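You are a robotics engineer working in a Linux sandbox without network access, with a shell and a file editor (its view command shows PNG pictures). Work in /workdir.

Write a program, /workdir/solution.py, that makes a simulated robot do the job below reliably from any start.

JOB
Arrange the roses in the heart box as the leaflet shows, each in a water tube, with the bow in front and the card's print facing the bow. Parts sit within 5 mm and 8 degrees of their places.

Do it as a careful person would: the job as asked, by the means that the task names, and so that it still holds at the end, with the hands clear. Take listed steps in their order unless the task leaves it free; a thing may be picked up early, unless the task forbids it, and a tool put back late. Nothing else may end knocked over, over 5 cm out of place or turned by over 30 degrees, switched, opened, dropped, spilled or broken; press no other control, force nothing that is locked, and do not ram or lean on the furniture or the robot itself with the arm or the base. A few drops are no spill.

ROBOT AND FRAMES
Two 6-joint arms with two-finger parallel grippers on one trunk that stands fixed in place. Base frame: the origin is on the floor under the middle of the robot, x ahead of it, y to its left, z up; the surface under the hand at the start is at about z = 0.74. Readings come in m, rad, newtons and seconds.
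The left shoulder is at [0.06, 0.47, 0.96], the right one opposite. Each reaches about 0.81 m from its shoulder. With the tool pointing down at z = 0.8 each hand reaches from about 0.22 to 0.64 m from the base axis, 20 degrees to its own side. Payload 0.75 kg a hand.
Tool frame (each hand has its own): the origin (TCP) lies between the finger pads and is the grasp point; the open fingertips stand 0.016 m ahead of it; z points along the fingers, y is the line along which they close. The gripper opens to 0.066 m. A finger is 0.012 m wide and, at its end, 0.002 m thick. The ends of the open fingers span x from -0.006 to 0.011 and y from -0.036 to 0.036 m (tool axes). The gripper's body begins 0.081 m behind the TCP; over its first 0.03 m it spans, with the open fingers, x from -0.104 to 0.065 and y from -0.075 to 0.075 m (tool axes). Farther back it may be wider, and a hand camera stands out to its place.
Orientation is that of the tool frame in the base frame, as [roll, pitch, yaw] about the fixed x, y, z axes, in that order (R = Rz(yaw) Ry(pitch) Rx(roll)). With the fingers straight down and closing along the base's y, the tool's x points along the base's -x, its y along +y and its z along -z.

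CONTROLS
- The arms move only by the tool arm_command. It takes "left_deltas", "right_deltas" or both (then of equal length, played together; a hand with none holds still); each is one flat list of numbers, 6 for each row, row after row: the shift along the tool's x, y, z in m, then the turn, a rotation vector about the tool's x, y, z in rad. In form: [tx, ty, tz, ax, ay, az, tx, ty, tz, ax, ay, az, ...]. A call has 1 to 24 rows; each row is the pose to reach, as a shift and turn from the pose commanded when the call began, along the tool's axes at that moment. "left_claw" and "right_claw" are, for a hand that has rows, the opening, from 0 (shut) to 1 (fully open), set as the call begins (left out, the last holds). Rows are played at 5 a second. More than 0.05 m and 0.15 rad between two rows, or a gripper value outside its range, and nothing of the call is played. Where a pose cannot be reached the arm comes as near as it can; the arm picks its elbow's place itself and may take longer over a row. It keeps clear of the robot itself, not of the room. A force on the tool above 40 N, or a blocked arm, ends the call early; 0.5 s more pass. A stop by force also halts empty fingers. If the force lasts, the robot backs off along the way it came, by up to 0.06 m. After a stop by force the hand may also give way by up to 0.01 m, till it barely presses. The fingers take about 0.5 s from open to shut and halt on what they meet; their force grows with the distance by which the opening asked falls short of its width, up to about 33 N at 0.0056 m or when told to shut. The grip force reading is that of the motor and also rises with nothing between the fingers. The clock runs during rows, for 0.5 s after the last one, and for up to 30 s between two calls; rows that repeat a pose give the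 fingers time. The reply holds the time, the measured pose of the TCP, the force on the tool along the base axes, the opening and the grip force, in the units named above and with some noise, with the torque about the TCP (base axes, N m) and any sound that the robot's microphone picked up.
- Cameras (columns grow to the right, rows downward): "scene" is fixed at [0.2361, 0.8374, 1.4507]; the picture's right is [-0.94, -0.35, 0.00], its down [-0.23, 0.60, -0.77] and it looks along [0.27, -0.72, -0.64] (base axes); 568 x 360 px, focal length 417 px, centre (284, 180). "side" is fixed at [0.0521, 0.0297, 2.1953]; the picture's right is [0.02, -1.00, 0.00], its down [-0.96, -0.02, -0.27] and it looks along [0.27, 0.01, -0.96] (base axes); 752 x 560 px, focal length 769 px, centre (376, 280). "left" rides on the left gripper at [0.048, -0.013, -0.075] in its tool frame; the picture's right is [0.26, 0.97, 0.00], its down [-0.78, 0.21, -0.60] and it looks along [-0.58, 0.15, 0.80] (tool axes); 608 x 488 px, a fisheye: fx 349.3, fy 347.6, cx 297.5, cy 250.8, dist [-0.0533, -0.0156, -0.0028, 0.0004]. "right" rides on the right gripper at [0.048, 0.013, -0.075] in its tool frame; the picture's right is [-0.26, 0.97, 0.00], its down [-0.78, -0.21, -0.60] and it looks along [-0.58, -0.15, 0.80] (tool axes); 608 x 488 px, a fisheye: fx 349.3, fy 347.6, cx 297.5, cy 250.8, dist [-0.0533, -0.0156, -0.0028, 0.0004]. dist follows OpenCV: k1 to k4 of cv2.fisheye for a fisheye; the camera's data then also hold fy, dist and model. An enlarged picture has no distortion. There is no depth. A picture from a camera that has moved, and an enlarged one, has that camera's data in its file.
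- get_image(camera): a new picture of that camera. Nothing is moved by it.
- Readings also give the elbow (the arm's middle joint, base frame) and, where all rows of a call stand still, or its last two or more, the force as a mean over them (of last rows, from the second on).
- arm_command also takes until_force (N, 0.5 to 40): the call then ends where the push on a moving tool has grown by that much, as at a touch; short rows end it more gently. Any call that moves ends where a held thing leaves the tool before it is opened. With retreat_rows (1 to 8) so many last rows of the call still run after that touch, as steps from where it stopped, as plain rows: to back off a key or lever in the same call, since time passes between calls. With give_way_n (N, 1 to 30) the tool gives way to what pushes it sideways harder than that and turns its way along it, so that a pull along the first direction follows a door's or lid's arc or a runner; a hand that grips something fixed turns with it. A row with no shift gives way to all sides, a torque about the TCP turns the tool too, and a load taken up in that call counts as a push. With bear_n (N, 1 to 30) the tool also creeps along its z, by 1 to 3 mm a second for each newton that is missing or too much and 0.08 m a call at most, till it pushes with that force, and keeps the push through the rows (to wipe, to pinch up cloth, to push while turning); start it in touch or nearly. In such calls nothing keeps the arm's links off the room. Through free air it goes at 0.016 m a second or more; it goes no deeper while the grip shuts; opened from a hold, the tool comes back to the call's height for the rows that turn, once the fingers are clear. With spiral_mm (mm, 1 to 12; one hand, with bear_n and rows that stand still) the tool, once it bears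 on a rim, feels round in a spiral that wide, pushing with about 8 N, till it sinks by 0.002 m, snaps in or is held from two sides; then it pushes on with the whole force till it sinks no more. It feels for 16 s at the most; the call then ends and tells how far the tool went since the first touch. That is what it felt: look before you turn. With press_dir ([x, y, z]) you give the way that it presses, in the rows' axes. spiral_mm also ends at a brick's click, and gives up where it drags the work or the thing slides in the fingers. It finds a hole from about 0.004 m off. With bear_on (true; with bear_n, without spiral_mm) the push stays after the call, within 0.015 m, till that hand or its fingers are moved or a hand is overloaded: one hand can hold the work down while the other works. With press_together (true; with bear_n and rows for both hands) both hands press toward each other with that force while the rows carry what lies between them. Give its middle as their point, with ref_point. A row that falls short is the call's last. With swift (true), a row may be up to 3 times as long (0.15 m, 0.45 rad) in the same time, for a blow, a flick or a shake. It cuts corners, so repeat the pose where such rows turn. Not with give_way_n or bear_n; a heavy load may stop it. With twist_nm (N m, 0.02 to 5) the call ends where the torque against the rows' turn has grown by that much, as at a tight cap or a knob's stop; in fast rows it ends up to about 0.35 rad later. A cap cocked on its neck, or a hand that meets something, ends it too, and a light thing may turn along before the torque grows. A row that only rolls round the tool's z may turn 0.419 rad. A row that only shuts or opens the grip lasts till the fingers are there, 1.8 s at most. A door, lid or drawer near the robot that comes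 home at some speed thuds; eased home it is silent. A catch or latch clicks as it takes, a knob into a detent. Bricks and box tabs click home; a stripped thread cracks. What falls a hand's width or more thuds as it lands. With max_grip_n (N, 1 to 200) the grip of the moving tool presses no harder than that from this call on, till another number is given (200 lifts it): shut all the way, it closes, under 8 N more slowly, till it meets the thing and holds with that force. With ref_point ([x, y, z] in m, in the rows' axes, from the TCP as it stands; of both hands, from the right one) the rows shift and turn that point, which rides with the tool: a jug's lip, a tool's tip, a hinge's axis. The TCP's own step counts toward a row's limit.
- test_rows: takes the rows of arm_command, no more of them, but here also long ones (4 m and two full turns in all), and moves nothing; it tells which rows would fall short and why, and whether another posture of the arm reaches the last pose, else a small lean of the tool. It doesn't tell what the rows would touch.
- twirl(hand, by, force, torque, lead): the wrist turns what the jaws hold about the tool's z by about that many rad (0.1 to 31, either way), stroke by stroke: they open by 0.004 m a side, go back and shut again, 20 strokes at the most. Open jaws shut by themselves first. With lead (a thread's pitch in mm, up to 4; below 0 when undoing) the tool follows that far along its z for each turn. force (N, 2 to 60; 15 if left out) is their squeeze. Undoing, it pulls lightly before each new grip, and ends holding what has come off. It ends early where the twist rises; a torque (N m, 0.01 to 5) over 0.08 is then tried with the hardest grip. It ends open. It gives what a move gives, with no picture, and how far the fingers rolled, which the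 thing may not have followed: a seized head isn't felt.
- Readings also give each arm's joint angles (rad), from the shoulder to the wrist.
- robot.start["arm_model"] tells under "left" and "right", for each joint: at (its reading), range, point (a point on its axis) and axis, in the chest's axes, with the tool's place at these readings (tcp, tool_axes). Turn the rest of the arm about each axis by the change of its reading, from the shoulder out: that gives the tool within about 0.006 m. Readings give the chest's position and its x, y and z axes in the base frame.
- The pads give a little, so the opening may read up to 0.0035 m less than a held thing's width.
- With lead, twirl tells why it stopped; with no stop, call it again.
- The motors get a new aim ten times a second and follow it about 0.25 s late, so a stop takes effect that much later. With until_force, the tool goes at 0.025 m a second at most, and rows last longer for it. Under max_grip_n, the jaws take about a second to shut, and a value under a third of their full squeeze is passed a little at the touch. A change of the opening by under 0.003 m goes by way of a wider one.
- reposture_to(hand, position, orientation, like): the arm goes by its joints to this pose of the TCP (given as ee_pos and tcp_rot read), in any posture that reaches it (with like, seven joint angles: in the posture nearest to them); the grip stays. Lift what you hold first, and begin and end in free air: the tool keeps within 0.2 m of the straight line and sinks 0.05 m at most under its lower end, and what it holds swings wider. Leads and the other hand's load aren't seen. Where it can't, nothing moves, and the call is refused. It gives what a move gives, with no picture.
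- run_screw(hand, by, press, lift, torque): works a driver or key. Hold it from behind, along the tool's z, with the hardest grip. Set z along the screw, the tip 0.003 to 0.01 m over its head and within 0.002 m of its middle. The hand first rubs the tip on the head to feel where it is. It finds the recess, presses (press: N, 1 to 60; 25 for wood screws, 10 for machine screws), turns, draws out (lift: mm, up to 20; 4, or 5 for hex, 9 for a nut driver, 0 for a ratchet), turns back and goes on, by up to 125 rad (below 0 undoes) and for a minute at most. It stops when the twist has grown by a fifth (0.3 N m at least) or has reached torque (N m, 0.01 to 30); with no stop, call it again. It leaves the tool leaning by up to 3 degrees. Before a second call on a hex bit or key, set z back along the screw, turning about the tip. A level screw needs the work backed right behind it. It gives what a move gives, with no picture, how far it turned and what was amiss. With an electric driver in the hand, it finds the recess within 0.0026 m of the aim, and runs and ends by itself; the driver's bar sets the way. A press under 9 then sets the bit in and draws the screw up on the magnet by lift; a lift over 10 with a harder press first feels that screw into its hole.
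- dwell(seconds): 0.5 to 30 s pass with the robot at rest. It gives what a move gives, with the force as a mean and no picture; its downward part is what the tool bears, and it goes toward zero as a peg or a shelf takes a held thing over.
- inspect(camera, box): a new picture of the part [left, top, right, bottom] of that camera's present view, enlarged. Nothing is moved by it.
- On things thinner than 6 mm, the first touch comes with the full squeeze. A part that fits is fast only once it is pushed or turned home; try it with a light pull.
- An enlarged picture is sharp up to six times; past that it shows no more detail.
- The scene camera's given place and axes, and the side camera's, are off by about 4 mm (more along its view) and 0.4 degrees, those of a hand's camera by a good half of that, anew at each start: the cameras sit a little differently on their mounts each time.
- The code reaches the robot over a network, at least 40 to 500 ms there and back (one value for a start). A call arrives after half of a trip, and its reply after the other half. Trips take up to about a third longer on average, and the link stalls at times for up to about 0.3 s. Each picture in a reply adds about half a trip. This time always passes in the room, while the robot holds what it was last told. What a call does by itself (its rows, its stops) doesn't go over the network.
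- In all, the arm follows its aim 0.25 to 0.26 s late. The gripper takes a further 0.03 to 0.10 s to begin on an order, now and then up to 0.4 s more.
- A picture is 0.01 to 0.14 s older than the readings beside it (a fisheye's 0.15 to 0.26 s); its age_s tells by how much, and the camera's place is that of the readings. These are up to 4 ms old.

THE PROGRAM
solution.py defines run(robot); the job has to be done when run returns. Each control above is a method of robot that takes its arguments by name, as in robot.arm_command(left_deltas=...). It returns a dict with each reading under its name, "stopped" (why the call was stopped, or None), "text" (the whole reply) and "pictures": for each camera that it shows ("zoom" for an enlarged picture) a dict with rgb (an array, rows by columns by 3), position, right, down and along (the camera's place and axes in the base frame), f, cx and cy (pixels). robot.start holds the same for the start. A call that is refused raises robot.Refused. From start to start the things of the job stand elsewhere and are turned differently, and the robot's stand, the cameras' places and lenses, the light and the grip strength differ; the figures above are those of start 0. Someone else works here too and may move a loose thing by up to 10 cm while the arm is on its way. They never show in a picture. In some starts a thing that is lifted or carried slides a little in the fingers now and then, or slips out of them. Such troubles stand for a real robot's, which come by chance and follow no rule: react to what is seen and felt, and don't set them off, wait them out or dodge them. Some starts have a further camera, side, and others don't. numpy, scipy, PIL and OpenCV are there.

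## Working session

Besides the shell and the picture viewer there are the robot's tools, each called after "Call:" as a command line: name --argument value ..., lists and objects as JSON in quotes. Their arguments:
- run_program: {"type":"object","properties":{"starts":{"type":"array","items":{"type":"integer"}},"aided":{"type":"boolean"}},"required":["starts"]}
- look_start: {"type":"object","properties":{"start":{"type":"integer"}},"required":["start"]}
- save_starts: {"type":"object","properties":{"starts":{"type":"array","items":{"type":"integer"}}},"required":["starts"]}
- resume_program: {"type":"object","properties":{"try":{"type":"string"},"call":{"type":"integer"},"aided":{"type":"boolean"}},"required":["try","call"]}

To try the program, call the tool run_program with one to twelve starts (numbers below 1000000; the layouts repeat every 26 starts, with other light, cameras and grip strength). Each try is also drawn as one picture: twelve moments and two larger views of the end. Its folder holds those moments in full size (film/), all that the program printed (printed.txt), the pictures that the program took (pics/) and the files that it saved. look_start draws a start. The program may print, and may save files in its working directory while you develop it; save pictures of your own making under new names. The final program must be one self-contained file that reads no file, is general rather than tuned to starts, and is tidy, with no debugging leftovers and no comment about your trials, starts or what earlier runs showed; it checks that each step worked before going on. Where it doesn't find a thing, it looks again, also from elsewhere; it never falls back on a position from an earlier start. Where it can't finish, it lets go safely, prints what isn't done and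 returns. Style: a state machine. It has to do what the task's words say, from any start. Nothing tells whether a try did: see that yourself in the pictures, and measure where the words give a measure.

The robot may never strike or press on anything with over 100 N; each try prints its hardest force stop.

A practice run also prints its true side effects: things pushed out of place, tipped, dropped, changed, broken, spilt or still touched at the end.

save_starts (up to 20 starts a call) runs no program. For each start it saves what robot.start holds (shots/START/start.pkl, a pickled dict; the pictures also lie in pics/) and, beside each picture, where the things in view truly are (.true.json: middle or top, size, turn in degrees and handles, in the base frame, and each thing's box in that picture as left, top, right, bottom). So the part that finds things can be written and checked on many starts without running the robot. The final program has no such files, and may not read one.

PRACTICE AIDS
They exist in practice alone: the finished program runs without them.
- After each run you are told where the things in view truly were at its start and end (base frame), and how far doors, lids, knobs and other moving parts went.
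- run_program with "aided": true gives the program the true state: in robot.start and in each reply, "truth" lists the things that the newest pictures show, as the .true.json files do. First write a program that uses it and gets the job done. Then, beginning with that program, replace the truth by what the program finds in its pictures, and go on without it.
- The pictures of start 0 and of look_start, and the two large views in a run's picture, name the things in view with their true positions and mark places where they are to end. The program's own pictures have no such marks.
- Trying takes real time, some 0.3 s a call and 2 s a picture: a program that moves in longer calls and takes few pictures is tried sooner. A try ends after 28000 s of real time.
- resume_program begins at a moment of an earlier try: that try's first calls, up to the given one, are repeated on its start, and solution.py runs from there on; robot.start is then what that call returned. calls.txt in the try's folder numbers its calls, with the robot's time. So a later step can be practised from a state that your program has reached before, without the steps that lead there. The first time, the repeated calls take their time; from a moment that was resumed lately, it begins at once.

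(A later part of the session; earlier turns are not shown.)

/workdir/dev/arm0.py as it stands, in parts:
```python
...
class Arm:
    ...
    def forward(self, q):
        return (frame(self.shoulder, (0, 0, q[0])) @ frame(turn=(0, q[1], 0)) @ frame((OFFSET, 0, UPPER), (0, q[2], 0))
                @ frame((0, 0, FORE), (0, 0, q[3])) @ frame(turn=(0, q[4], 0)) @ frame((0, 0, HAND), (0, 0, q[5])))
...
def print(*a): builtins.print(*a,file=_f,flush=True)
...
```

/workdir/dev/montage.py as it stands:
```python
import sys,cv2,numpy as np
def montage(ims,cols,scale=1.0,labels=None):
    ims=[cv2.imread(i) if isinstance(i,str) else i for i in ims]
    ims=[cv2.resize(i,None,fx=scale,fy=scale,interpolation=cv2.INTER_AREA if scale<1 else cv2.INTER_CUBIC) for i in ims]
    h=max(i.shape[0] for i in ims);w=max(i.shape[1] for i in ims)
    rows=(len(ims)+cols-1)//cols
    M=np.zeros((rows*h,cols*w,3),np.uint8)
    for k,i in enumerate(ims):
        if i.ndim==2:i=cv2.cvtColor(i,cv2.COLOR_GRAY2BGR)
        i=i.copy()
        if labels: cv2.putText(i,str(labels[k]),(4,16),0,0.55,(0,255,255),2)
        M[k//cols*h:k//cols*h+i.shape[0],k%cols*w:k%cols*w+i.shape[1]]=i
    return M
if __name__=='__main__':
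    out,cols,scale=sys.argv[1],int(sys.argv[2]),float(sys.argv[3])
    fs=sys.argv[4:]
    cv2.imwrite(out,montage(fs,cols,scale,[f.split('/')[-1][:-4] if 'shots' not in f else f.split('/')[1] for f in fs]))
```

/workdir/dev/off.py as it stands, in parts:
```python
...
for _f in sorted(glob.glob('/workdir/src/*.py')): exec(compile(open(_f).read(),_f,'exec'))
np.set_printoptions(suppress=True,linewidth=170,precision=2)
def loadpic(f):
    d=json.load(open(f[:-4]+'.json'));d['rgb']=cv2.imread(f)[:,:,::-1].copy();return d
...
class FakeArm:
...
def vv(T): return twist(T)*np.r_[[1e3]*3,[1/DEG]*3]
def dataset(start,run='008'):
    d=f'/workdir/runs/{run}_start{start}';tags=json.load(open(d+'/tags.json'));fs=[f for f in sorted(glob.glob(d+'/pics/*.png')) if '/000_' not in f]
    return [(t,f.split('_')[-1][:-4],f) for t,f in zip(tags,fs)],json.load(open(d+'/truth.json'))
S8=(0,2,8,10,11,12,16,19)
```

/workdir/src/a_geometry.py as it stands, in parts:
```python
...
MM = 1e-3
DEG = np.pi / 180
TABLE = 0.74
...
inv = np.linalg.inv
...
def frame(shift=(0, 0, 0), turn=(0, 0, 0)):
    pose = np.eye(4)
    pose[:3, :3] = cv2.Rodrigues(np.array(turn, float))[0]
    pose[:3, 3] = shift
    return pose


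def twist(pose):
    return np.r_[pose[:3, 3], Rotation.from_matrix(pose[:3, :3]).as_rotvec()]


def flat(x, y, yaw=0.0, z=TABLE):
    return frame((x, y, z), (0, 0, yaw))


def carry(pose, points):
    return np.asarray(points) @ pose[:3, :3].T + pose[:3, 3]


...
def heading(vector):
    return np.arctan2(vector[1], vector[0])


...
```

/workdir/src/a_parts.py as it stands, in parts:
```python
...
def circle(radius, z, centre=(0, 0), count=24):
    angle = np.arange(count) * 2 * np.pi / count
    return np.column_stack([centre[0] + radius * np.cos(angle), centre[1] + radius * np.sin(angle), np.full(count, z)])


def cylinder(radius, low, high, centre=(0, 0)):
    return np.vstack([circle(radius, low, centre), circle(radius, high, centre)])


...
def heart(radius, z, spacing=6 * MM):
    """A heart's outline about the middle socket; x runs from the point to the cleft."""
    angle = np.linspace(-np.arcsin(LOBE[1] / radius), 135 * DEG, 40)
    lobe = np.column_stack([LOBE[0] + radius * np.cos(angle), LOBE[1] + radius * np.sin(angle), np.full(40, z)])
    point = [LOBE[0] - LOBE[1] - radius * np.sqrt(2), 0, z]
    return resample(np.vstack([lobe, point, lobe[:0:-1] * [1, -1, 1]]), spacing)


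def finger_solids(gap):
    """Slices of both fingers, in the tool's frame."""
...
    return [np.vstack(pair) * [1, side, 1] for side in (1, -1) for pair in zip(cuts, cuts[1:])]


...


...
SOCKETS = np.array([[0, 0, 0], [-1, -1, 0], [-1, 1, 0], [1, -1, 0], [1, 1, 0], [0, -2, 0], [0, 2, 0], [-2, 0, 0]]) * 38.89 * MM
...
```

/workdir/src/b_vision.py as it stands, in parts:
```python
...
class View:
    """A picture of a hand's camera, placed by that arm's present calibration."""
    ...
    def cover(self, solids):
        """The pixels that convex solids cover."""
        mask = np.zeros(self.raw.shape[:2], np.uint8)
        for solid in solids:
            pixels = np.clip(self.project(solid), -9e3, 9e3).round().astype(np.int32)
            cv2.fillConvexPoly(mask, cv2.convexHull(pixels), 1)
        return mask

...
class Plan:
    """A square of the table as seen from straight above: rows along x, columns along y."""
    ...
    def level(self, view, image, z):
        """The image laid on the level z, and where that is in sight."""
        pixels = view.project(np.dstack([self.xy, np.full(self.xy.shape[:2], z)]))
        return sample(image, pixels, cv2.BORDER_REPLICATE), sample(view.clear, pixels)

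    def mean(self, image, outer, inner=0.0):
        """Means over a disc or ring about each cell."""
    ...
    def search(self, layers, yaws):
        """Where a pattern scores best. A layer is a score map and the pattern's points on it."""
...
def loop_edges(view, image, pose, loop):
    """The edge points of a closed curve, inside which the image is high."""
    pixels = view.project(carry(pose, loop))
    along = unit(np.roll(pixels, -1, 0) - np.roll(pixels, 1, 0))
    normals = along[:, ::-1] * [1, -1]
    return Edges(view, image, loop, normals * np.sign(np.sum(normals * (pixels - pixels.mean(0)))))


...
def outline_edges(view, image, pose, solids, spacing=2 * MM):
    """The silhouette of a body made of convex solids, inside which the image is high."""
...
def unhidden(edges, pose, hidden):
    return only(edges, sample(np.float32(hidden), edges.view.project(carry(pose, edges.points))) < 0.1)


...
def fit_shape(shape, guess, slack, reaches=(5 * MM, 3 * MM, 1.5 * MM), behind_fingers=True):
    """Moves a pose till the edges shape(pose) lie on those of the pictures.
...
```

View /workdir/out/a.png

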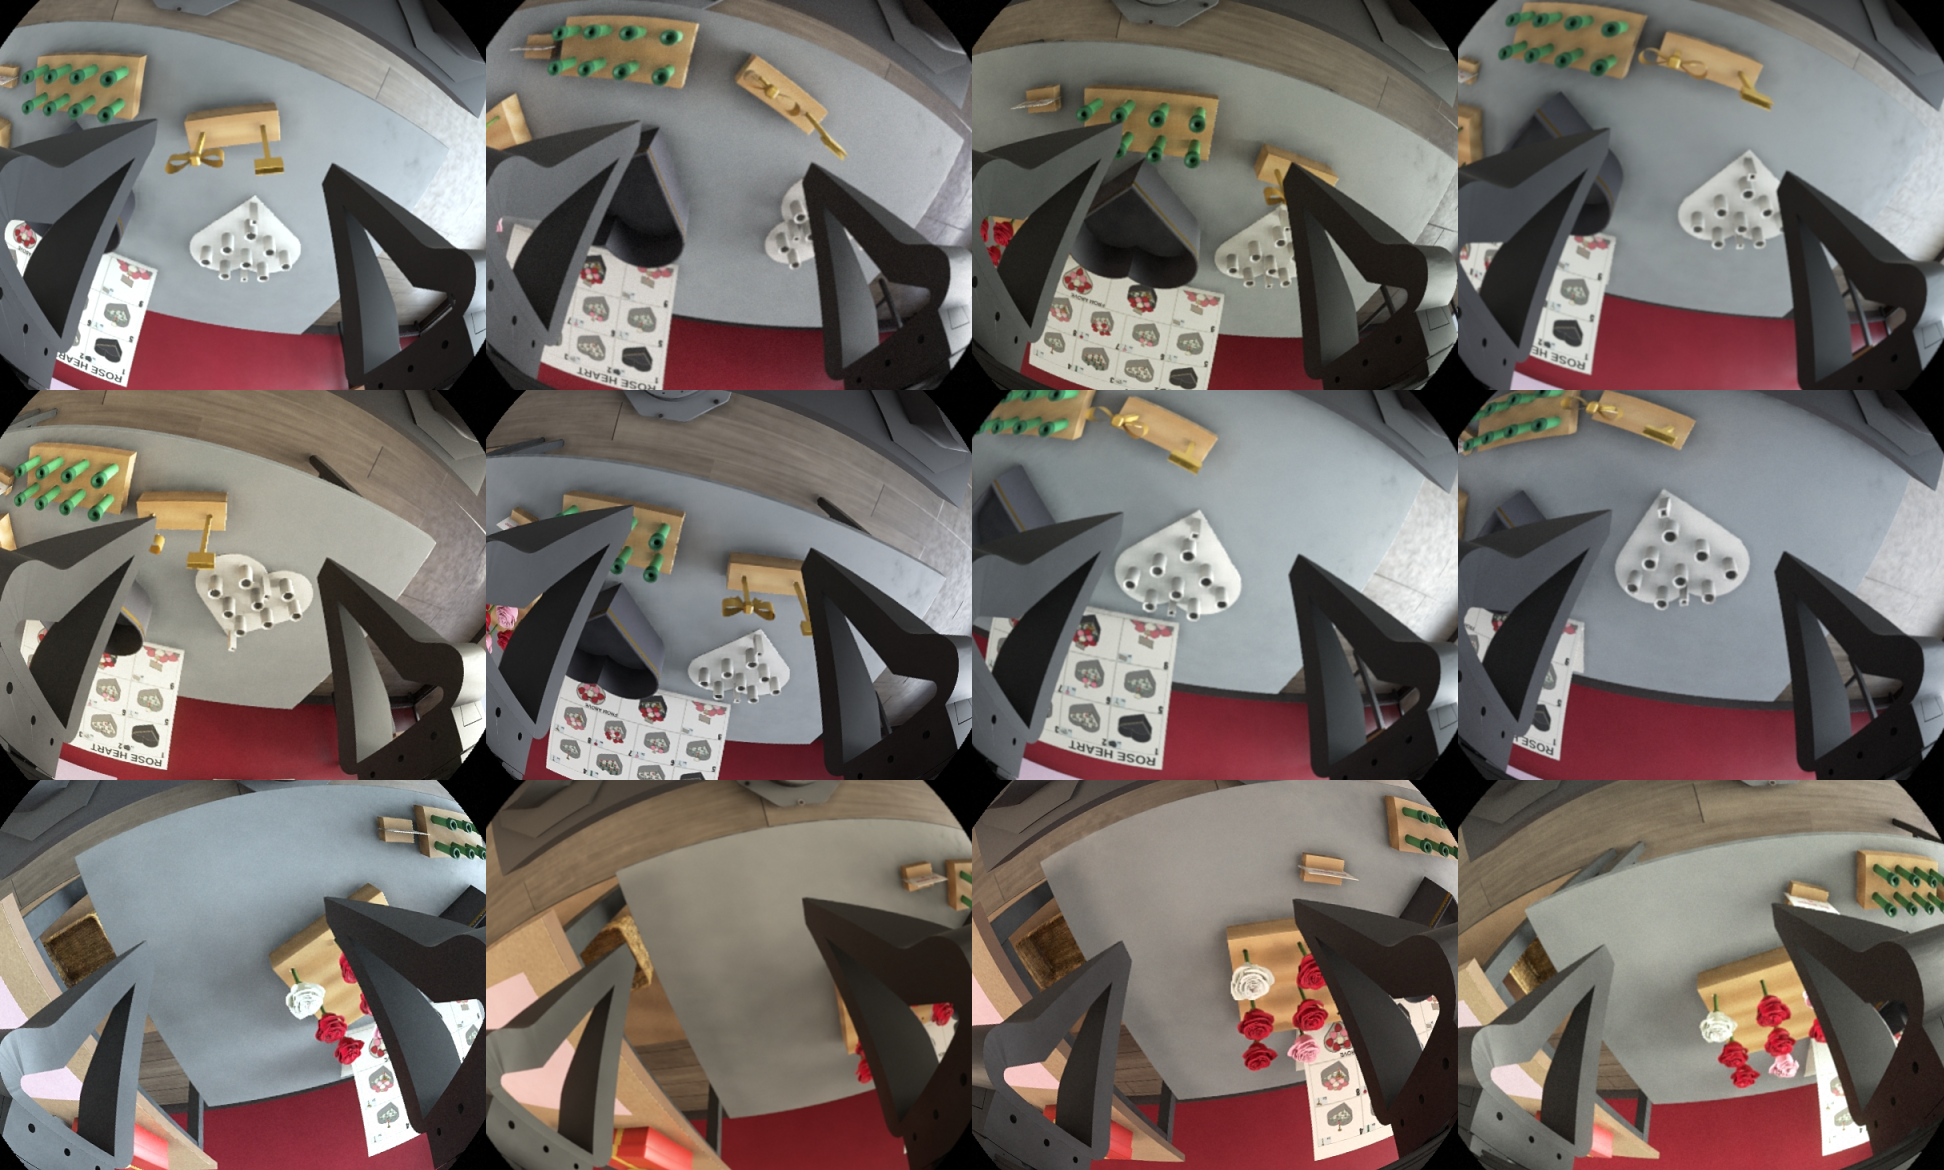

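```bash
cd /workdir && python3 - <<'E'
import re
p='src/a_parts.py';s=open(p).read()
s=s[:s.index('def finger_solids')]+'''def finger_solids(gap):
    """Slices of both fingers, in the tool's frame."""
    cuts = [np.array([[x * MM, gap / 2 + y * MM, z * MM] for x in across for y in through]) for z, across, through in FINGER]
    return [np.vstack(pair) * [1, side, 1] for side in (1, -1) for pair in zip(cuts, cuts[1:])]


def tube_solids(foot, hidden=0.0):
    """A tube from `hidden` above its foot up."""
    return [cylinder(7.4 * MM, hidden, 64 * MM) + foot, cylinder(9.5 * MM, 64 * MM, TUBE_LENGTH) + foot]


FINGER = [(15, (-2, 9), (-0.5, 2)), (-20, (-13.5, 16), (3, 17)), (-45, (-23, 21), (5, 29)), (-56, (-28, 28), (6, 35)),
          (-75, (-28, 28), (6, 38))]
LOBE = np.array([0.9, 46.8]) * MM
SOCKETS = np.array([[0, 0, 0], [-1, -1, 0], [-1, 1, 0], [1, -1, 0], [1, 1, 0], [0, -2, 0], [0, 2, 0], [-2, 0, 0]]) * 38.89 * MM
RACK_HOLES = np.array([[x, y, 8] for x in (24, -24) for y in (72, 24, -24, -72)]) * MM
TUBE_LENGTH = 75 * MM
'''
open(p,'w').write(s)
E
cat > src/c_find.py <<'E'
# ---------------------------------------------------------------- finding the things

LOOSE = np.r_[[20 * MM] * 3, [4 * DEG] * 3]


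def rack_edges(view, pose):
    return outline_edges(view, view.green, pose, sum((tube_solids(hole, 21 * MM) for hole in RACK_HOLES), []), 3 * MM)


def hole_edges(view, pose, sockets):
    rings = [loop_edges(view, -view.light, pose, circle(7.95 * MM, 38.25 * MM, socket)) for socket in sockets]
    return rings


def insert_edges(view, pose):
    posts = view.cover(carry(pose, cylinder(13 * MM, 0, 42 * MM, socket)) for socket in SOCKETS)
    outline = loop_edges(view, view.light, pose, heart(65.5 * MM, 3 * MM))
    return hole_edges(view, pose, SOCKETS) + [unhidden(outline, pose, posts)]


def spot_rack(view):
    plan = Plan((0.35, 0.08), 0.3, 3 * MM)
    layers = []
    for height in (45 * MM, 60 * MM, 77 * MM):
        green, seen = plan.level(view, view.green, TABLE + height)
        layers.append((plan.mean(green * seen, 6 * MM) - plan.mean(green * seen, 22 * MM, 12 * MM), RACK_HOLES))
    return plan.search(layers, np.arange(-45, 46, 3) * DEG)


def spot_insert(view):
    plan = Plan((0.53, 0.38), 0.3, 2.5 * MM)
    light, seen = plan.level(view, view.light, TABLE + 39 * MM)
    holes = np.clip(plan.mean(light, 14 * MM, 9 * MM) - plan.mean(light, 6 * MM), -0.3, 0.5) * (plan.mean(seen, 14 * MM) > 0.95)
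    light, seen = plan.level(view, view.light, TABLE + 3 * MM)
    white = plan.mean(np.clip(light - np.median(light[seen > 0.9]), 0, 0.3) * seen, 4 * MM)
    return plan.search([(6 * holes, SOCKETS), (white, heart(59 * MM, 0, 25 * MM)), (-white, heart(72 * MM, 0, 28 * MM))],
                       np.arange(0, 360, 4) * DEG)
E
cat > dev/t12.py <<'E'
from off import *
import time
def truthposes(tr):
    tu=np.array([t['centre'] for t in tr if 'water' in t['name']]);K=(tu[3]+tu[4])/2
    d=tu[6]-tu[0];yaw=heading(d)+np.pi/2
    H=lambda t:flat(*t['centre'][:2],(t['yaw']+90)*DEG)@frame((.0365,0,0))
    return dict(tubes=flat(*K[:2],yaw),box=H(tr[0]),insert=H(tr[1]))
def wb(a,fs):
    px=np.vstack([cv2.imread(f)[100:300:4,150:450:4,::-1].reshape(-1,3) for f in fs]).astype(float)+1;px=px[px.min(1)>50]
    a.gains=np.median(px.mean(1,keepdims=True)/px,0)
if __name__=='__main__':
  out={};ims=[]
  for s in S8:
    D,tr=dataset(s);T=truthposes(tr)
    for name in ('left','right'):
        a=FakeArm(s,name);wb(a,[f for t,n,f in D if n==name and t=='survey']);rec=[]
        for t,n,f in D:
            if n!=name or t not in('insert','tubes'):continue
            v=View(a,loadpic(f));t0=time.time()
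            g,sc=(spot_insert if t=='insert' else spot_rack)(v)
            sh=(lambda p:insert_edges(v,p)) if t=='insert' else (lambda p:[rack_edges(v,p)])
            F=fit_shape(sh,g,LOOSE,(7*MM,5*MM,3*MM,1.5*MM))
            true=T[t]@inv(F.pose)@v.read
            if s in(2,8):print(s,name,t,round(sc,2),round(F.support,2),F.count,vv(inv(v.read)@true))
            elif F.support<.6:print('bad',s,name,t,sc,F.support)
            rec.append((t,v.read,inv(v.read)@F.pose,F.information,F.support,T[t]))
        out[s,name]=rec
  pickle.dump(out,open('out/cal.pkl','wb'))
E
time python3 dev/t12.py
```

```text
2 left insert 0.44 1.0 260 [ 0.67 -0.01 -0.22  0.78  1.24 -0.92]
2 left insert 0.37 0.96 226 [-0.98 -0.91  0.33  1.39 -0.39 -1.01]
2 left insert 0.43 0.98 248 [ 0.66 -0.38 -1.12 -0.2   1.36 -0.82]
2 left insert 0.36 1.0 211 [ 0.95 -0.4   0.41  0.71  1.19 -1.16]
2 left tubes 0.66 0.89 304 [ -7.97  -2.67  -2.11   0.37   2.48 -27.46]
2 left tubes 0.71 0.98 336 [ -0.76 -14.66  -0.56  -3.28   0.63 -27.75]
2 left tubes 0.66 0.88 260 [  4.09   3.4   -1.21   5.88   1.55 -27.  ]
2 left tubes 0.56 0.94 355 [ -5.34  -8.16   0.79  -7.1    1.84 -26.89]
2 right tubes 0.66 0.95 319 [ -0.95  -9.94  -5.42  -3.84  11.68 -24.78]
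2 right tubes 0.62 0.8 320 [ -4.4   -9.75  -0.81  -7.1   -1.45 -26.75]
2 right tubes 0.7 0.88 333 [ -0.91   3.49  -1.43  -8.83   5.23 -25.49]
2 right tubes 0.55 0.98 346 [ -2.24 -17.37   2.08 -10.72   1.48 -25.36]
8 left insert 0.42 0.99 240 [ 3.2   0.67 -0.92  2.19  0.01  1.42]
8 left insert 0.4 0.99 257 [ 1.39  2.32 -2.68  0.33 -2.14  0.7 ]
8 left insert 0.39 0.98 243 [ 1.23  1.81 -2.79  1.96  1.68  1.71]
8 left insert 0.3 1.0 205 [ 2.18  3.69 -1.06  1.33 -0.01  0.11]
8 left tubes 0.63 0.93 305 [ -4.51  -9.47  -3.     2.7    2.64 -25.02]
8 left tubes 0.71 0.99 316 [ -2.67 -12.35  -2.84  -3.91  -2.21 -25.29]
8 left tubes 0.65 0.9 273 [  2.22   0.28  -2.4    7.72  -0.51 -24.28]
8 left tubes 0.48 0.98 328 [ -0.75 -12.59   0.06  -5.43   2.22 -25.  ]
8 right tubes 0.63 0.93 362 [-13.97  -9.77  -0.57  -4.38  20.34 -17.31]
8 right tubes 0.35 0.8 253 [  3.23 -19.33   5.08 -16.32  -2.82 -21.43]
8 right tubes 0.36 0.92 242 [ -4.06  -7.48   3.4  -16.84  10.04 -18.52]
8 right tubes 0.52 0.95 332 [-11.68 -28.07   5.71 -12.5    8.2  -21.46]
real	0m15.178s
user	0m14.630s
sys	0m0.660s
```

```bash
cd /workdir && sed -i 's/d=tu\[6\]-tu\[0\]/d=tu[3]-tu[0]/' dev/t12.py && python3 dev/t12.py | tail -12 && cat > dev/t13.py <<'E'
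from off import *
src=open('dev/arm0.py').read();exec(src[:src.index('np.set_print')])
out=pickle.load(open('out/cal.pkl','rb'))
def mk(name):
    a=Arm.__new__(Arm);a.shoulder=np.array([.06,.47 if name=='left' else -.47,.96]);return a
def tool(a,r,x): return r@frame(x[:3]*MM,x[3:6]*DEG)
def joints(a,r,x): return a.forward(a.joints(r)+x[:6]*DEG)@frame(x[6:9]*MM)
def turnonly(a,r,x):
    T=a.forward(a.joints(r)+x[:6]*DEG);T[:3,3]=r[:3,3];return T@frame(x[6:9]*MM)
for m,n in ((tool,6),(joints,9),(turnonly,9)):
  print(m.__name__)
  for (s,name),rec in out.items():
    if name=='right' and m is not joints: continue
    a=mk(name)
    def res(x,raw=False):
        o=[]
        for t,read,obj,I,sup,T in rec:
            k=n+3*(t=='insert');d=twist(inv(T@frame((x[k]*MM,x[k+1]*MM,0),(0,0,x[k+2]*DEG)))@m(a,read,x)@obj)*np.r_[[1e3]*3,[1/DEG]*3]
            o.append(d if raw else d*[1,1,1,2,2,3])
        return np.array(o) if raw else np.r_[np.concatenate(o),x[:n]/5,x[n:]/1]
    r=least_squares(res,np.zeros(n+6));print(s,name,r.x[:n].round(1),r.x[n:].round(1),np.sqrt((res(r.x,1)**2).mean(0)).round(1))
E
python3 dev/t13.py
```

```text
8 left insert 0.42 0.99 240 [ 3.2   0.67 -0.92  2.19  0.01  1.42]
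8 left insert 0.4 0.99 257 [ 1.39  2.32 -2.68  0.33 -2.14  0.7 ]
8 left insert 0.39 0.98 243 [ 1.23  1.81 -2.79  1.96  1.68  1.71]
8 left insert 0.3 1.0 205 [ 2.18  3.69 -1.06  1.33 -0.01  0.11]
8 left tubes 0.63 0.93 305 [ 0.04  3.63 -2.9   2.36  2.93  1.88]
8 left tubes 0.71 0.99 316 [ 1.24  1.68 -3.45  1.17 -2.14  1.13]
8 left tubes 0.65 0.9 273 [ 2.28  1.12 -2.38  3.2  -0.01  2.23]
8 left tubes 0.48 0.98 328 [ 2.46  4.55 -0.73  1.16  2.32  1.08]
8 right tubes 0.63 0.93 362 [-13.3   -5.94   2.73   2.61   3.11   2.13]
8 right tubes 0.35 0.8 253 [ 5.67 -3.64  0.15 -3.04  1.43  1.58]
8 right tubes 0.36 0.92 242 [-1.55 -9.04  0.77 -0.71  3.06  1.85]
8 right tubes 0.52 0.95 332 [ -3.78 -11.39   4.38   0.94   3.37   1.33]
tool
0 left [-2.5 -0.5  1.6  0.3  0.5 -2.8] [-0.2 -1.1  0.2 -0.2 -0.3 -0.2] [0.4 0.4 0.6 0.3 0.6 0.1]
2 left [-1.9  1.6 -0.7  0.5  1.2 -0.5] [ 0.9 -4.2 -0.6 -2.1  1.8 -0.4] [1.2 1.2 1.  0.4 0.9 0.2]
8 left [ 1.5  7.1 -2.3  1.7  0.6  4. ] [ 5.1  3.7 -2.4 -0.2  1.7 -3. ] [1.6 2.6 1.9 1.4 1.3 0.6]
10 left [ 1.7 -3.1  3.9 -0.6 -1.  -2.5] [-3.7  2.6  1.1 -1.6 -0.8  1.4] [1.8 2.5 1.  1.2 1.  0.4]
11 left [ -4.5 -11.    1.9  -6.3  -1.5   1.7] [ -2.    4.4  -3.6 -10.4   9.8  19.8] [ 6.  17.   1.4  4.3  3.  26.7]
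12 left [-11.5   2.    2.9  -1.5   2.9  -4.4] [ 10.8   0.8   2.1  -2.9  -0.5 -19.5] [ 6.2 18.   2.8  4.1  2.5 27.9]
16 left [-1.1 11.6  2.6  5.7 -1.  -8.7] [-4.4 -3.6  6.9 -1.8  2.3  7.2] [ 2.6  3.6  2.7  5.6  5.5 44.7]
19 left [-1.2 12.9  1.8  4.  -0.2  3.5] [-3.2 -4.6 -2.6 -0.6 -3.1 19.4] [ 2.   3.   2.2  3.5  3.1 27.2]
joints
0 left [ 0.4  0.2 -0.3 -0.4  0.4 -2.5 -1.3 -2.1  1. ] [-0.1 -0.5  0.4 -0.3  0.4  0. ] [0.2 0.6 0.6 0.3 0.6 0.1]
0 right [-1.7  0.1 -0.1  4.3  0.9 -0.  -1.5  1.1 -1.5] [-0.   0.  -0.2  0.   0.   0. ] [0.1 0.1 0.4 0.1 0.3 0.1]
2 left [ 0.5  0.4 -0.5 -0.8  1.2 -0.6  0.1 -0.6 -1.1] [-1.  -1.2  0.4 -1.2 -0.8  0.5] [0.6 0.5 0.7 0.5 0.5 0.1]
2 right [-0.7 -0.3  0.6  2.7 -1.  -1.8 -2.7  0.5  0.2] [0. 0. 0. 0. 0. 0.] [0.4 0.3 0.1 0.2 0.2 0.1]
8 left [ 1.1 -0.   0.  -2.8  0.1  3.2  1.4  1.6 -1.9] [ 0.4 -0.1  0.6 -0.1 -0.3  0.1] [0.3 0.4 0.5 0.3 0.4 0.1]
8 right [-1.4  0.5 -1.3  2.7  3.4 -0.5 -3.1  2.8  0.8] [-0.4 -0.6 -0.9  0.   0.   0. ] [0.5 0.4 0.5 0.4 0.4 0.2]
10 left [-0.8 -0.3  0.8  1.5 -1.7 -2.8  0.9 -0.1  2.7] [-0.3  0.9  0.   0.8 -0.6  0.3] [0.6 0.5 0.4 0.5 0.8 0.1]
10 right [-0.1  0.3 -0.4  0.6  0.3  0.1 -0.6  1.2 -3.4] [ 0.   0.1 -0.2  0.   0.   0. ] [0.2 0.2 0.3 0.1 0.2 0.1]
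11 left [-0.6  3.1 -5.4  2.1  3.5  3.2 -5.8  3.8 -0.7] [  1.5   3.2  -6.2 -16.2   6.6  16.5] [ 6.3 14.7  1.   1.8  3.1 27.3]
11 right [ 0.7  0.5 -0.2 -1.8 -0.7 -0.4  0.8  4.  -5.8] [-0.2 -0.3 -0.2  0.   0.   0. ] [0.2 0.2 0.2 0.2 0.2 0.1]
12 left [  6.7   4.4 -13.3  -9.   13.4   0.3  -1.5  -3.5  32.9] [  5.8  -6.    5.4  -3.2   1.8 -17.9] [ 9.5 11.4  4.8  4.4  3.9 26.5]
12 right [ 0.3  1.1 -2.2 -0.6  1.4 -0.1  4.1 -0.7 -2.1] [-0.4 -0.7 -0.2  0.   0.   0. ] [0.5 0.4 0.5 0.5 0.4 0.3]
16 left [ -5.7  -3.8   8.8   9.   -9.1 -16.8  -2.3   7.2   0.3] [  0.4  -3.5   6.6 -10.2   4.3   5.2] [ 9.7  6.9  2.7  4.3  5.6 44. ]
16 right [ 1.   1.4 -1.  -3.2  1.  -0.8  2.4 -1.1 -4.3] [-0.1 -0.2  0.2  0.   0.   0. ] [0.2 0.3 0.5 0.2 0.4 0.4]
19 left [ -2.3  -3.7  10.    3.5  -9.8   0.9  -4.1   9.1 -10.3] [-0.6 -2.9 -3.7 -8.5  9.  17.9] [ 8.9  5.5  3.   3.   3.8 26.6]
19 right [-0.   0.6 -0.1 -0.5 -0.3 -1.5 -4.  -0.7 -3.6] [-0.1 -0.  -0.5  0.   0.   0. ] [0.6 0.2 0.1 0.2 0.4 0.1]
turnonly
0 left [ 0.1  0.5  0.5 -0.4 -0.7 -2.8 -1.6 -1.5  1.6] [-0.9 -1.   0.3 -0.7 -0.5  0. ] [0.4 0.5 0.6 0.3 0.6 0.1]
2 left [-0.1  0.3  0.3 -0.9  0.7 -0.6  0.2  0.3 -0.6] [-1.3 -2.4 -0.2 -0.5  0.1 -0. ] [0.7 0.6 0.8 0.5 0.4 0.1]
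8 left [ 2.3  0.3  0.3 -3.1 -0.4  4.5  1.5  2.1 -2.3] [ 0.9  0.   0.7 -0.3 -0.7  0.2] [0.5 0.4 0.9 0.4 0.3 0.1]
10 left [-1.6  0.7  0.7  1.5 -2.8 -3.5  0.9 -0.8  4.3] [-0.2  1.8 -0.2  0.7 -0.3  0.1] [0.9 1.  0.7 0.5 0.8 0.2]
11 left [-23.8 -27.2 -27.2   1.9  54.2  -8.3  -4.2  11.6   0.9] [ -2.6   3.9 -14.8  -7.    3.    3.5] [ 7.5 10.4  2.8  2.2  2.5 26.3]
12 left [ 30.2 -30.1 -30.1 -11.8  63.7   3.1  -5.6  -1.3   3. ] [ -3.9 -12.3  18.3  -3.2  -5.2  -9.6] [ 7.3 14.3  3.   3.2  3.3 25.4]
16 left [ -3.2  13.1  13.1   8.5 -28.3 -13.7   1.6  -0.9   4.9] [8.4 0.8 3.1 2.1 5.2 3.5] [ 7.1  7.9  3.3  2.7  4.5 43.8]
19 left [  0.6  16.5  16.5   2.6 -33.4   4.7  -2.2   3.7   2.3] [ 1.  -3.2 -5.8  1.4 -3.1 17.4] [10.1  4.8  3.5  1.8  3.7 25.5]
```

```bash
cd /workdir
cat > dev/t14.py <<'E'
from off import *
src=open('dev/arm0.py').read();exec(src[:src.index('np.set_print')])
out=pickle.load(open('out/cal.pkl','rb'))
def mk(name):
    a=Arm.__new__(Arm);a.shoulder=np.array([.06,.47 if name=='left' else -.47,.96]);return a
RR={'left':[],'right':[]}
for (s,name),rec in out.items():
    a=mk(name);X=FakeArm(s,name).given_mount;C=frame(X[:3,3]);n=12
    def m(r,x): return a.forward(a.joints(r)+x[:6]*DEG)@C@frame(x[6:9]*MM,x[9:12]*DEG)@inv(C)
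    ok=[abs(twist(inv(T)@read@obj)[5])<.3 for t,read,obj,I,sup,T in rec]
    if not all(ok): print('wrong',s,ok.index(False))
    def res(x,raw=False):
        o=[]
        for (t,read,obj,I,sup,T),k0 in zip(rec,ok):
            k=n+3*(t=='insert');P=T@frame((x[k]*MM,x[k+1]*MM,0),(0,0,x[k+2]*DEG));Z=frame((0,0,.05));d=twist(inv(P@Z)@m(read,x)@obj@Z)*np.r_[[1e3]*3,[1/DEG]*3]*k0
            Rr=(inv(flat(0,0,heading(-read[:3,0])))@P)[:3,:3]
            o.append(np.r_[Rr@d[:3],Rr@d[3:]] if raw else d*[2,2,2,3,3,6])
        return np.array(o) if raw else np.r_[np.concatenate(o),x[:n]/[1,1,1,2.5,2,2,2,2,2.5,.25,.25,.25],x[n:]/.5]
    r=least_squares(res,np.zeros(n+6));print(s,name,r.x[:n].round(1),np.sqrt((res(r.x,1)**2).mean(0)).round(1));RR[name].append(res(r.x,1))
for k,v in RR.items(): print(np.c_[np.mean(v,0),np.std(v,0)])
E
python3 dev/t14.py
```

```text
0 left [ 0.3  0.  -0.1 -0.2  0.2 -2.4 -2.4 -1.1  1.3  0.2  0.3 -0. ] [0.3 0.3 0.5 0.3 0.5 0.1]
0 right [-1.6 -0.   0.1  4.2  0.8 -0.1 -2.1  0.7 -1.3 -0.1  0.1 -0. ] [0.1 0.1 0.4 0.  0.3 0.1]
2 left [ 0.4  0.1 -0.2 -0.6  1.1 -0.6 -1.4  0.3 -0.5  0.2  0.4 -0. ] [0.3 0.5 0.6 0.4 0.5 0.1]
2 right [-0.7 -0.2  0.4  2.7 -0.9 -1.8 -2.1  0.5 -0.2 -0.  -0.1 -0. ] [0.1 0.5 0.1 0.1 0.2 0.1]
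8 left [ 1.  -0.1  0.1 -2.7  0.1  3.1  1.   1.8 -2.   0.1  0.1  0. ] [0.3 0.2 0.4 0.3 0.4 0.1]
8 right [-1.5  0.2 -0.6  2.8  2.8 -0.6 -3.6  3.6  1.6  0.2  0.2 -0.1] [0.1 0.3 0.3 0.5 0.4 0.2]
10 left [-0.8 -0.5  1.   1.6 -1.8 -2.8  0.1 -0.6  3.3 -0.1  0.2 -0. ] [0.4 0.5 0.5 0.4 0.8 0.1]
10 right [-0.1  0.3 -0.3  0.5  0.2  0.1 -0.9  0.8 -3.2 -0.1  0.1 -0. ] [0.2 0.3 0.3 0.1 0.3 0.1]
wrong 11 2
11 left [-1.8  0.   0.3  4.5 -1.5 -4.8  1.4 -1.4 -1.  -0.1  0.3 -0.1] [0.3 0.4 0.7 0.4 0.3 0.1]
11 right [ 0.7  0.3  0.1 -1.9 -1.  -0.4  0.2  3.1 -5.  -0.1  0.2 -0. ] [0.2 0.2 0.3 0.3 0.2 0.1]
wrong 12 3
12 left [ 1.5  0.6 -0.9 -3.5  2.2  0.4 -3.5  2.9  1.3 -0.   0.  -0. ] [0.4 0.7 0.6 0.3 0.4 0.1]
12 right [ 0.3  0.2 -0.6 -0.6  0.2 -0.2  1.9 -0.  -0.8  0.2  0.6  0. ] [0.1 0.3 0.2 0.3 0.3 0.2]
wrong 16 0
16 left [-0.9 -0.   0.5  2.5 -1.1 -2.5 -1.1  0.4  1.4 -0.   0.2 -0. ] [0.1 0.4 0.7 0.2 0.6 0.1]
16 right [ 0.9  0.8 -0.5 -3.2  0.6 -0.7  1.1  0.6 -2.5  0.4  0.3 -0. ] [0.1 0.4 0.6 0.2 0.2 0.3]
wrong 19 3
19 left [ 0.3  0.7 -0.3  0.5  0.4  1.5 -0.1 -0.2 -1.8 -0.1 -0.1  0. ] [0.5 0.2 1.  0.2 0.7 0.1]
19 right [ 0.   0.6 -0.2 -0.6 -0.3 -1.6 -3.8 -0.9 -3.1 -0.  -0.  -0. ] [0.3 0.3 0.2 0.2 0.4 0. ]
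[[-0.01 -0.32  0.02 -0.29  0.27 -0.01  0.33  0.17  0.6   0.22  0.27  0.04]
 [-0.26  0.17  0.04 -0.07  0.04 -0.01  0.38  0.29  0.6   0.2   0.23  0.07]
 [ 0.15  0.2  -0.27 -0.08  0.49  0.02  0.25  0.64  0.7   0.17  0.36  0.04]
 [ 0.01  0.23  0.13 -0.13  0.17 -0.    0.17  0.23  0.32  0.18  0.19  0.02]
 [ 0.02 -0.54 -0.6   0.58 -1.14  0.02  0.27  0.24  0.52  0.24  0.41  0.1 ]
 [ 0.19  0.06  0.22  0.05  0.1  -0.1   0.45  0.18  0.59  0.12  0.25  0.1 ]
 [-0.21 -0.13 -0.03  0.31  0.01  0.    0.24  0.19  0.79  0.3   0.26  0.12]
 [-0.22  0.33  0.44  0.23 -0.32  0.07  0.26  0.39  0.52  0.18  0.21  0.1 ]]
[[-0.09  0.08 -0.32  0.23 -0.47  0.08  0.17  0.28  0.22  0.31  0.14  0.12]
 [-0.07  0.1  -0.03 -0.19 -0.16  0.06  0.08  0.32  0.22  0.22  0.17  0.21]
 [-0.03  0.09  0.07  0.04 -0.01  0.01  0.23  0.28  0.28  0.11  0.21  0.07]
 [ 0.07 -0.25  0.2   0.13 -0.03 -0.16  0.1   0.25  0.29  0.08  0.13  0.1 ]]
```

```bash
cd /workdir && cat dev/t9.py; python3 dev/montage.py out/a.png 3 1 runs/006_start0/pics/{021,037}_zoom.png runs/007_start0/pics/{004,013,019,024}_zoom.png
```

```text
from off import *
from t6 import ls
Ts,fs,S=pickle.load(open('out/ins.pkl','rb'));a=FakeArm(0,'left');vs=[View(a,loadpic(f)) for f in fs]
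G=[v.pose@inv(T)@frame((0,.0433,0),(0,0,89.55*DEG)) for v,T in zip(vs,Ts)]
K=[0,1,3,4,5,7];vs=[vs[k] for k in K];G=[G[k] for k in K];cache={}
def vis(key,e,P):
    if key not in cache: cache[key]=sample(e.view.clear,e.view.project(carry(P,e.points)))>.9
    return only(e,cache[key]),P
def hb(x):
    out=[]
    for i,(v,g) in enumerate(zip(vs,G)):
        y=x[10+6*i:16+6*i];P=g@frame(y[:3]*MM,y[3:]*DEG)
        E=[loop_edges(v,-v.light,P,circle(x[0]*MM,x[1]*MM,s,12)) for s in SOCKETS]
        for c in (x[5],x[6]): E.append(loop_edges(v,-v.light,P,resample(rectangle(x[7]*MM,x[7]*MM,x[8]*MM),1)+[c*MM,0,0]))
        out.append(vis((i,0),Edges(v,-v.light,np.vstack([e.points for e in E]),np.vstack([e.normals for e in E])),P))
        an=np.linspace(25,130,20)*DEG;lob=np.c_[x[2]+x[4]*np.cos(an),x[3]+x[4]*np.sin(an),0*an+3]*MM
        tip=np.array([x[2]-x[3]-x[4]*2**.5,0,3])*MM;e=np.array([x[2]-x[4]*.7071,x[3]+x[4]*.7071,3])*MM
        h=np.vstack([lob,np.linspace(e,tip,22)[:-1]]);out.append(vis((i,1),loop_edges(v,v.light,P,np.vstack([h,h[::-1]*[1,-1,1]])),P))
    return out
x=ls(hb,np.r_[8.15,40,.9,46.5,65.3,32.5,-120,3.5,49,0,np.zeros(36)],3*MM,3);print(x[:10])
vs=[View(a,loadpic(f'runs/006_start0/pics/{f}_zoom.png')) for f in ('017','021')]
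RK=np.array([[i*.048,j*.048,0] for i in(-.5,.5) for j in (-1.5,-.5,.5,1.5)])
a.E=frame((-.002,0,0),np.array([.1,.35,-2.6])*DEG);ims=[]
for v in vs:
    v.place();res=[]
    for rb in (7.25,7.5,7.75,8):
      for hc in (10,12,14):
        sol=[cylinder(r*MM,l*MM,h*MM,c) for c in RK for r,l,h in ((9.5,83-hc,83),(rb,30,80))]
        f=fit_shape(lambda P:[only(e,e.points[:,2]>.036) for e in [outline_edges(v,v.green,P,sol)]],flat(.3565,.0332,4*DEG),[.01]*3+[.05]*3);res.append((round(f.support,3),rb,hc,f.pose,sol))
    res.sort(key=lambda r:-r[0]);print([r[:3] for r in res[:5]]);P=res[0][3];print(vv(P))
    ims.append(draw(v,[outline_edges(v,v.green,P,res[0][4])],P,1));v.P=P
def tri(vs,us): 
    r=least_squares(lambda p:np.concatenate([v.project(carry(v.P,p*MM))-u for v,u in zip(vs,us)]),[0,0,0]);return r.x,abs(r.fun).max().round(1)
print(tri(vs,[np.array([404,744-486])/.8,np.array([917-486,711-486])/.8]),tri(vs,[np.array([404,744-486])/.8,np.array([809-486,584-486])/.8]))
cv2.imwrite('out/a.png',montage(ims,2))
cv2.imwrite('out/b.png',montage([cv2.imread(f'runs/006_start0/pics/{f}_zoom.png')[200:,x:x+450] for f,x in (('003',20),('007',150),('010',150),('014',50))],2,2))
```

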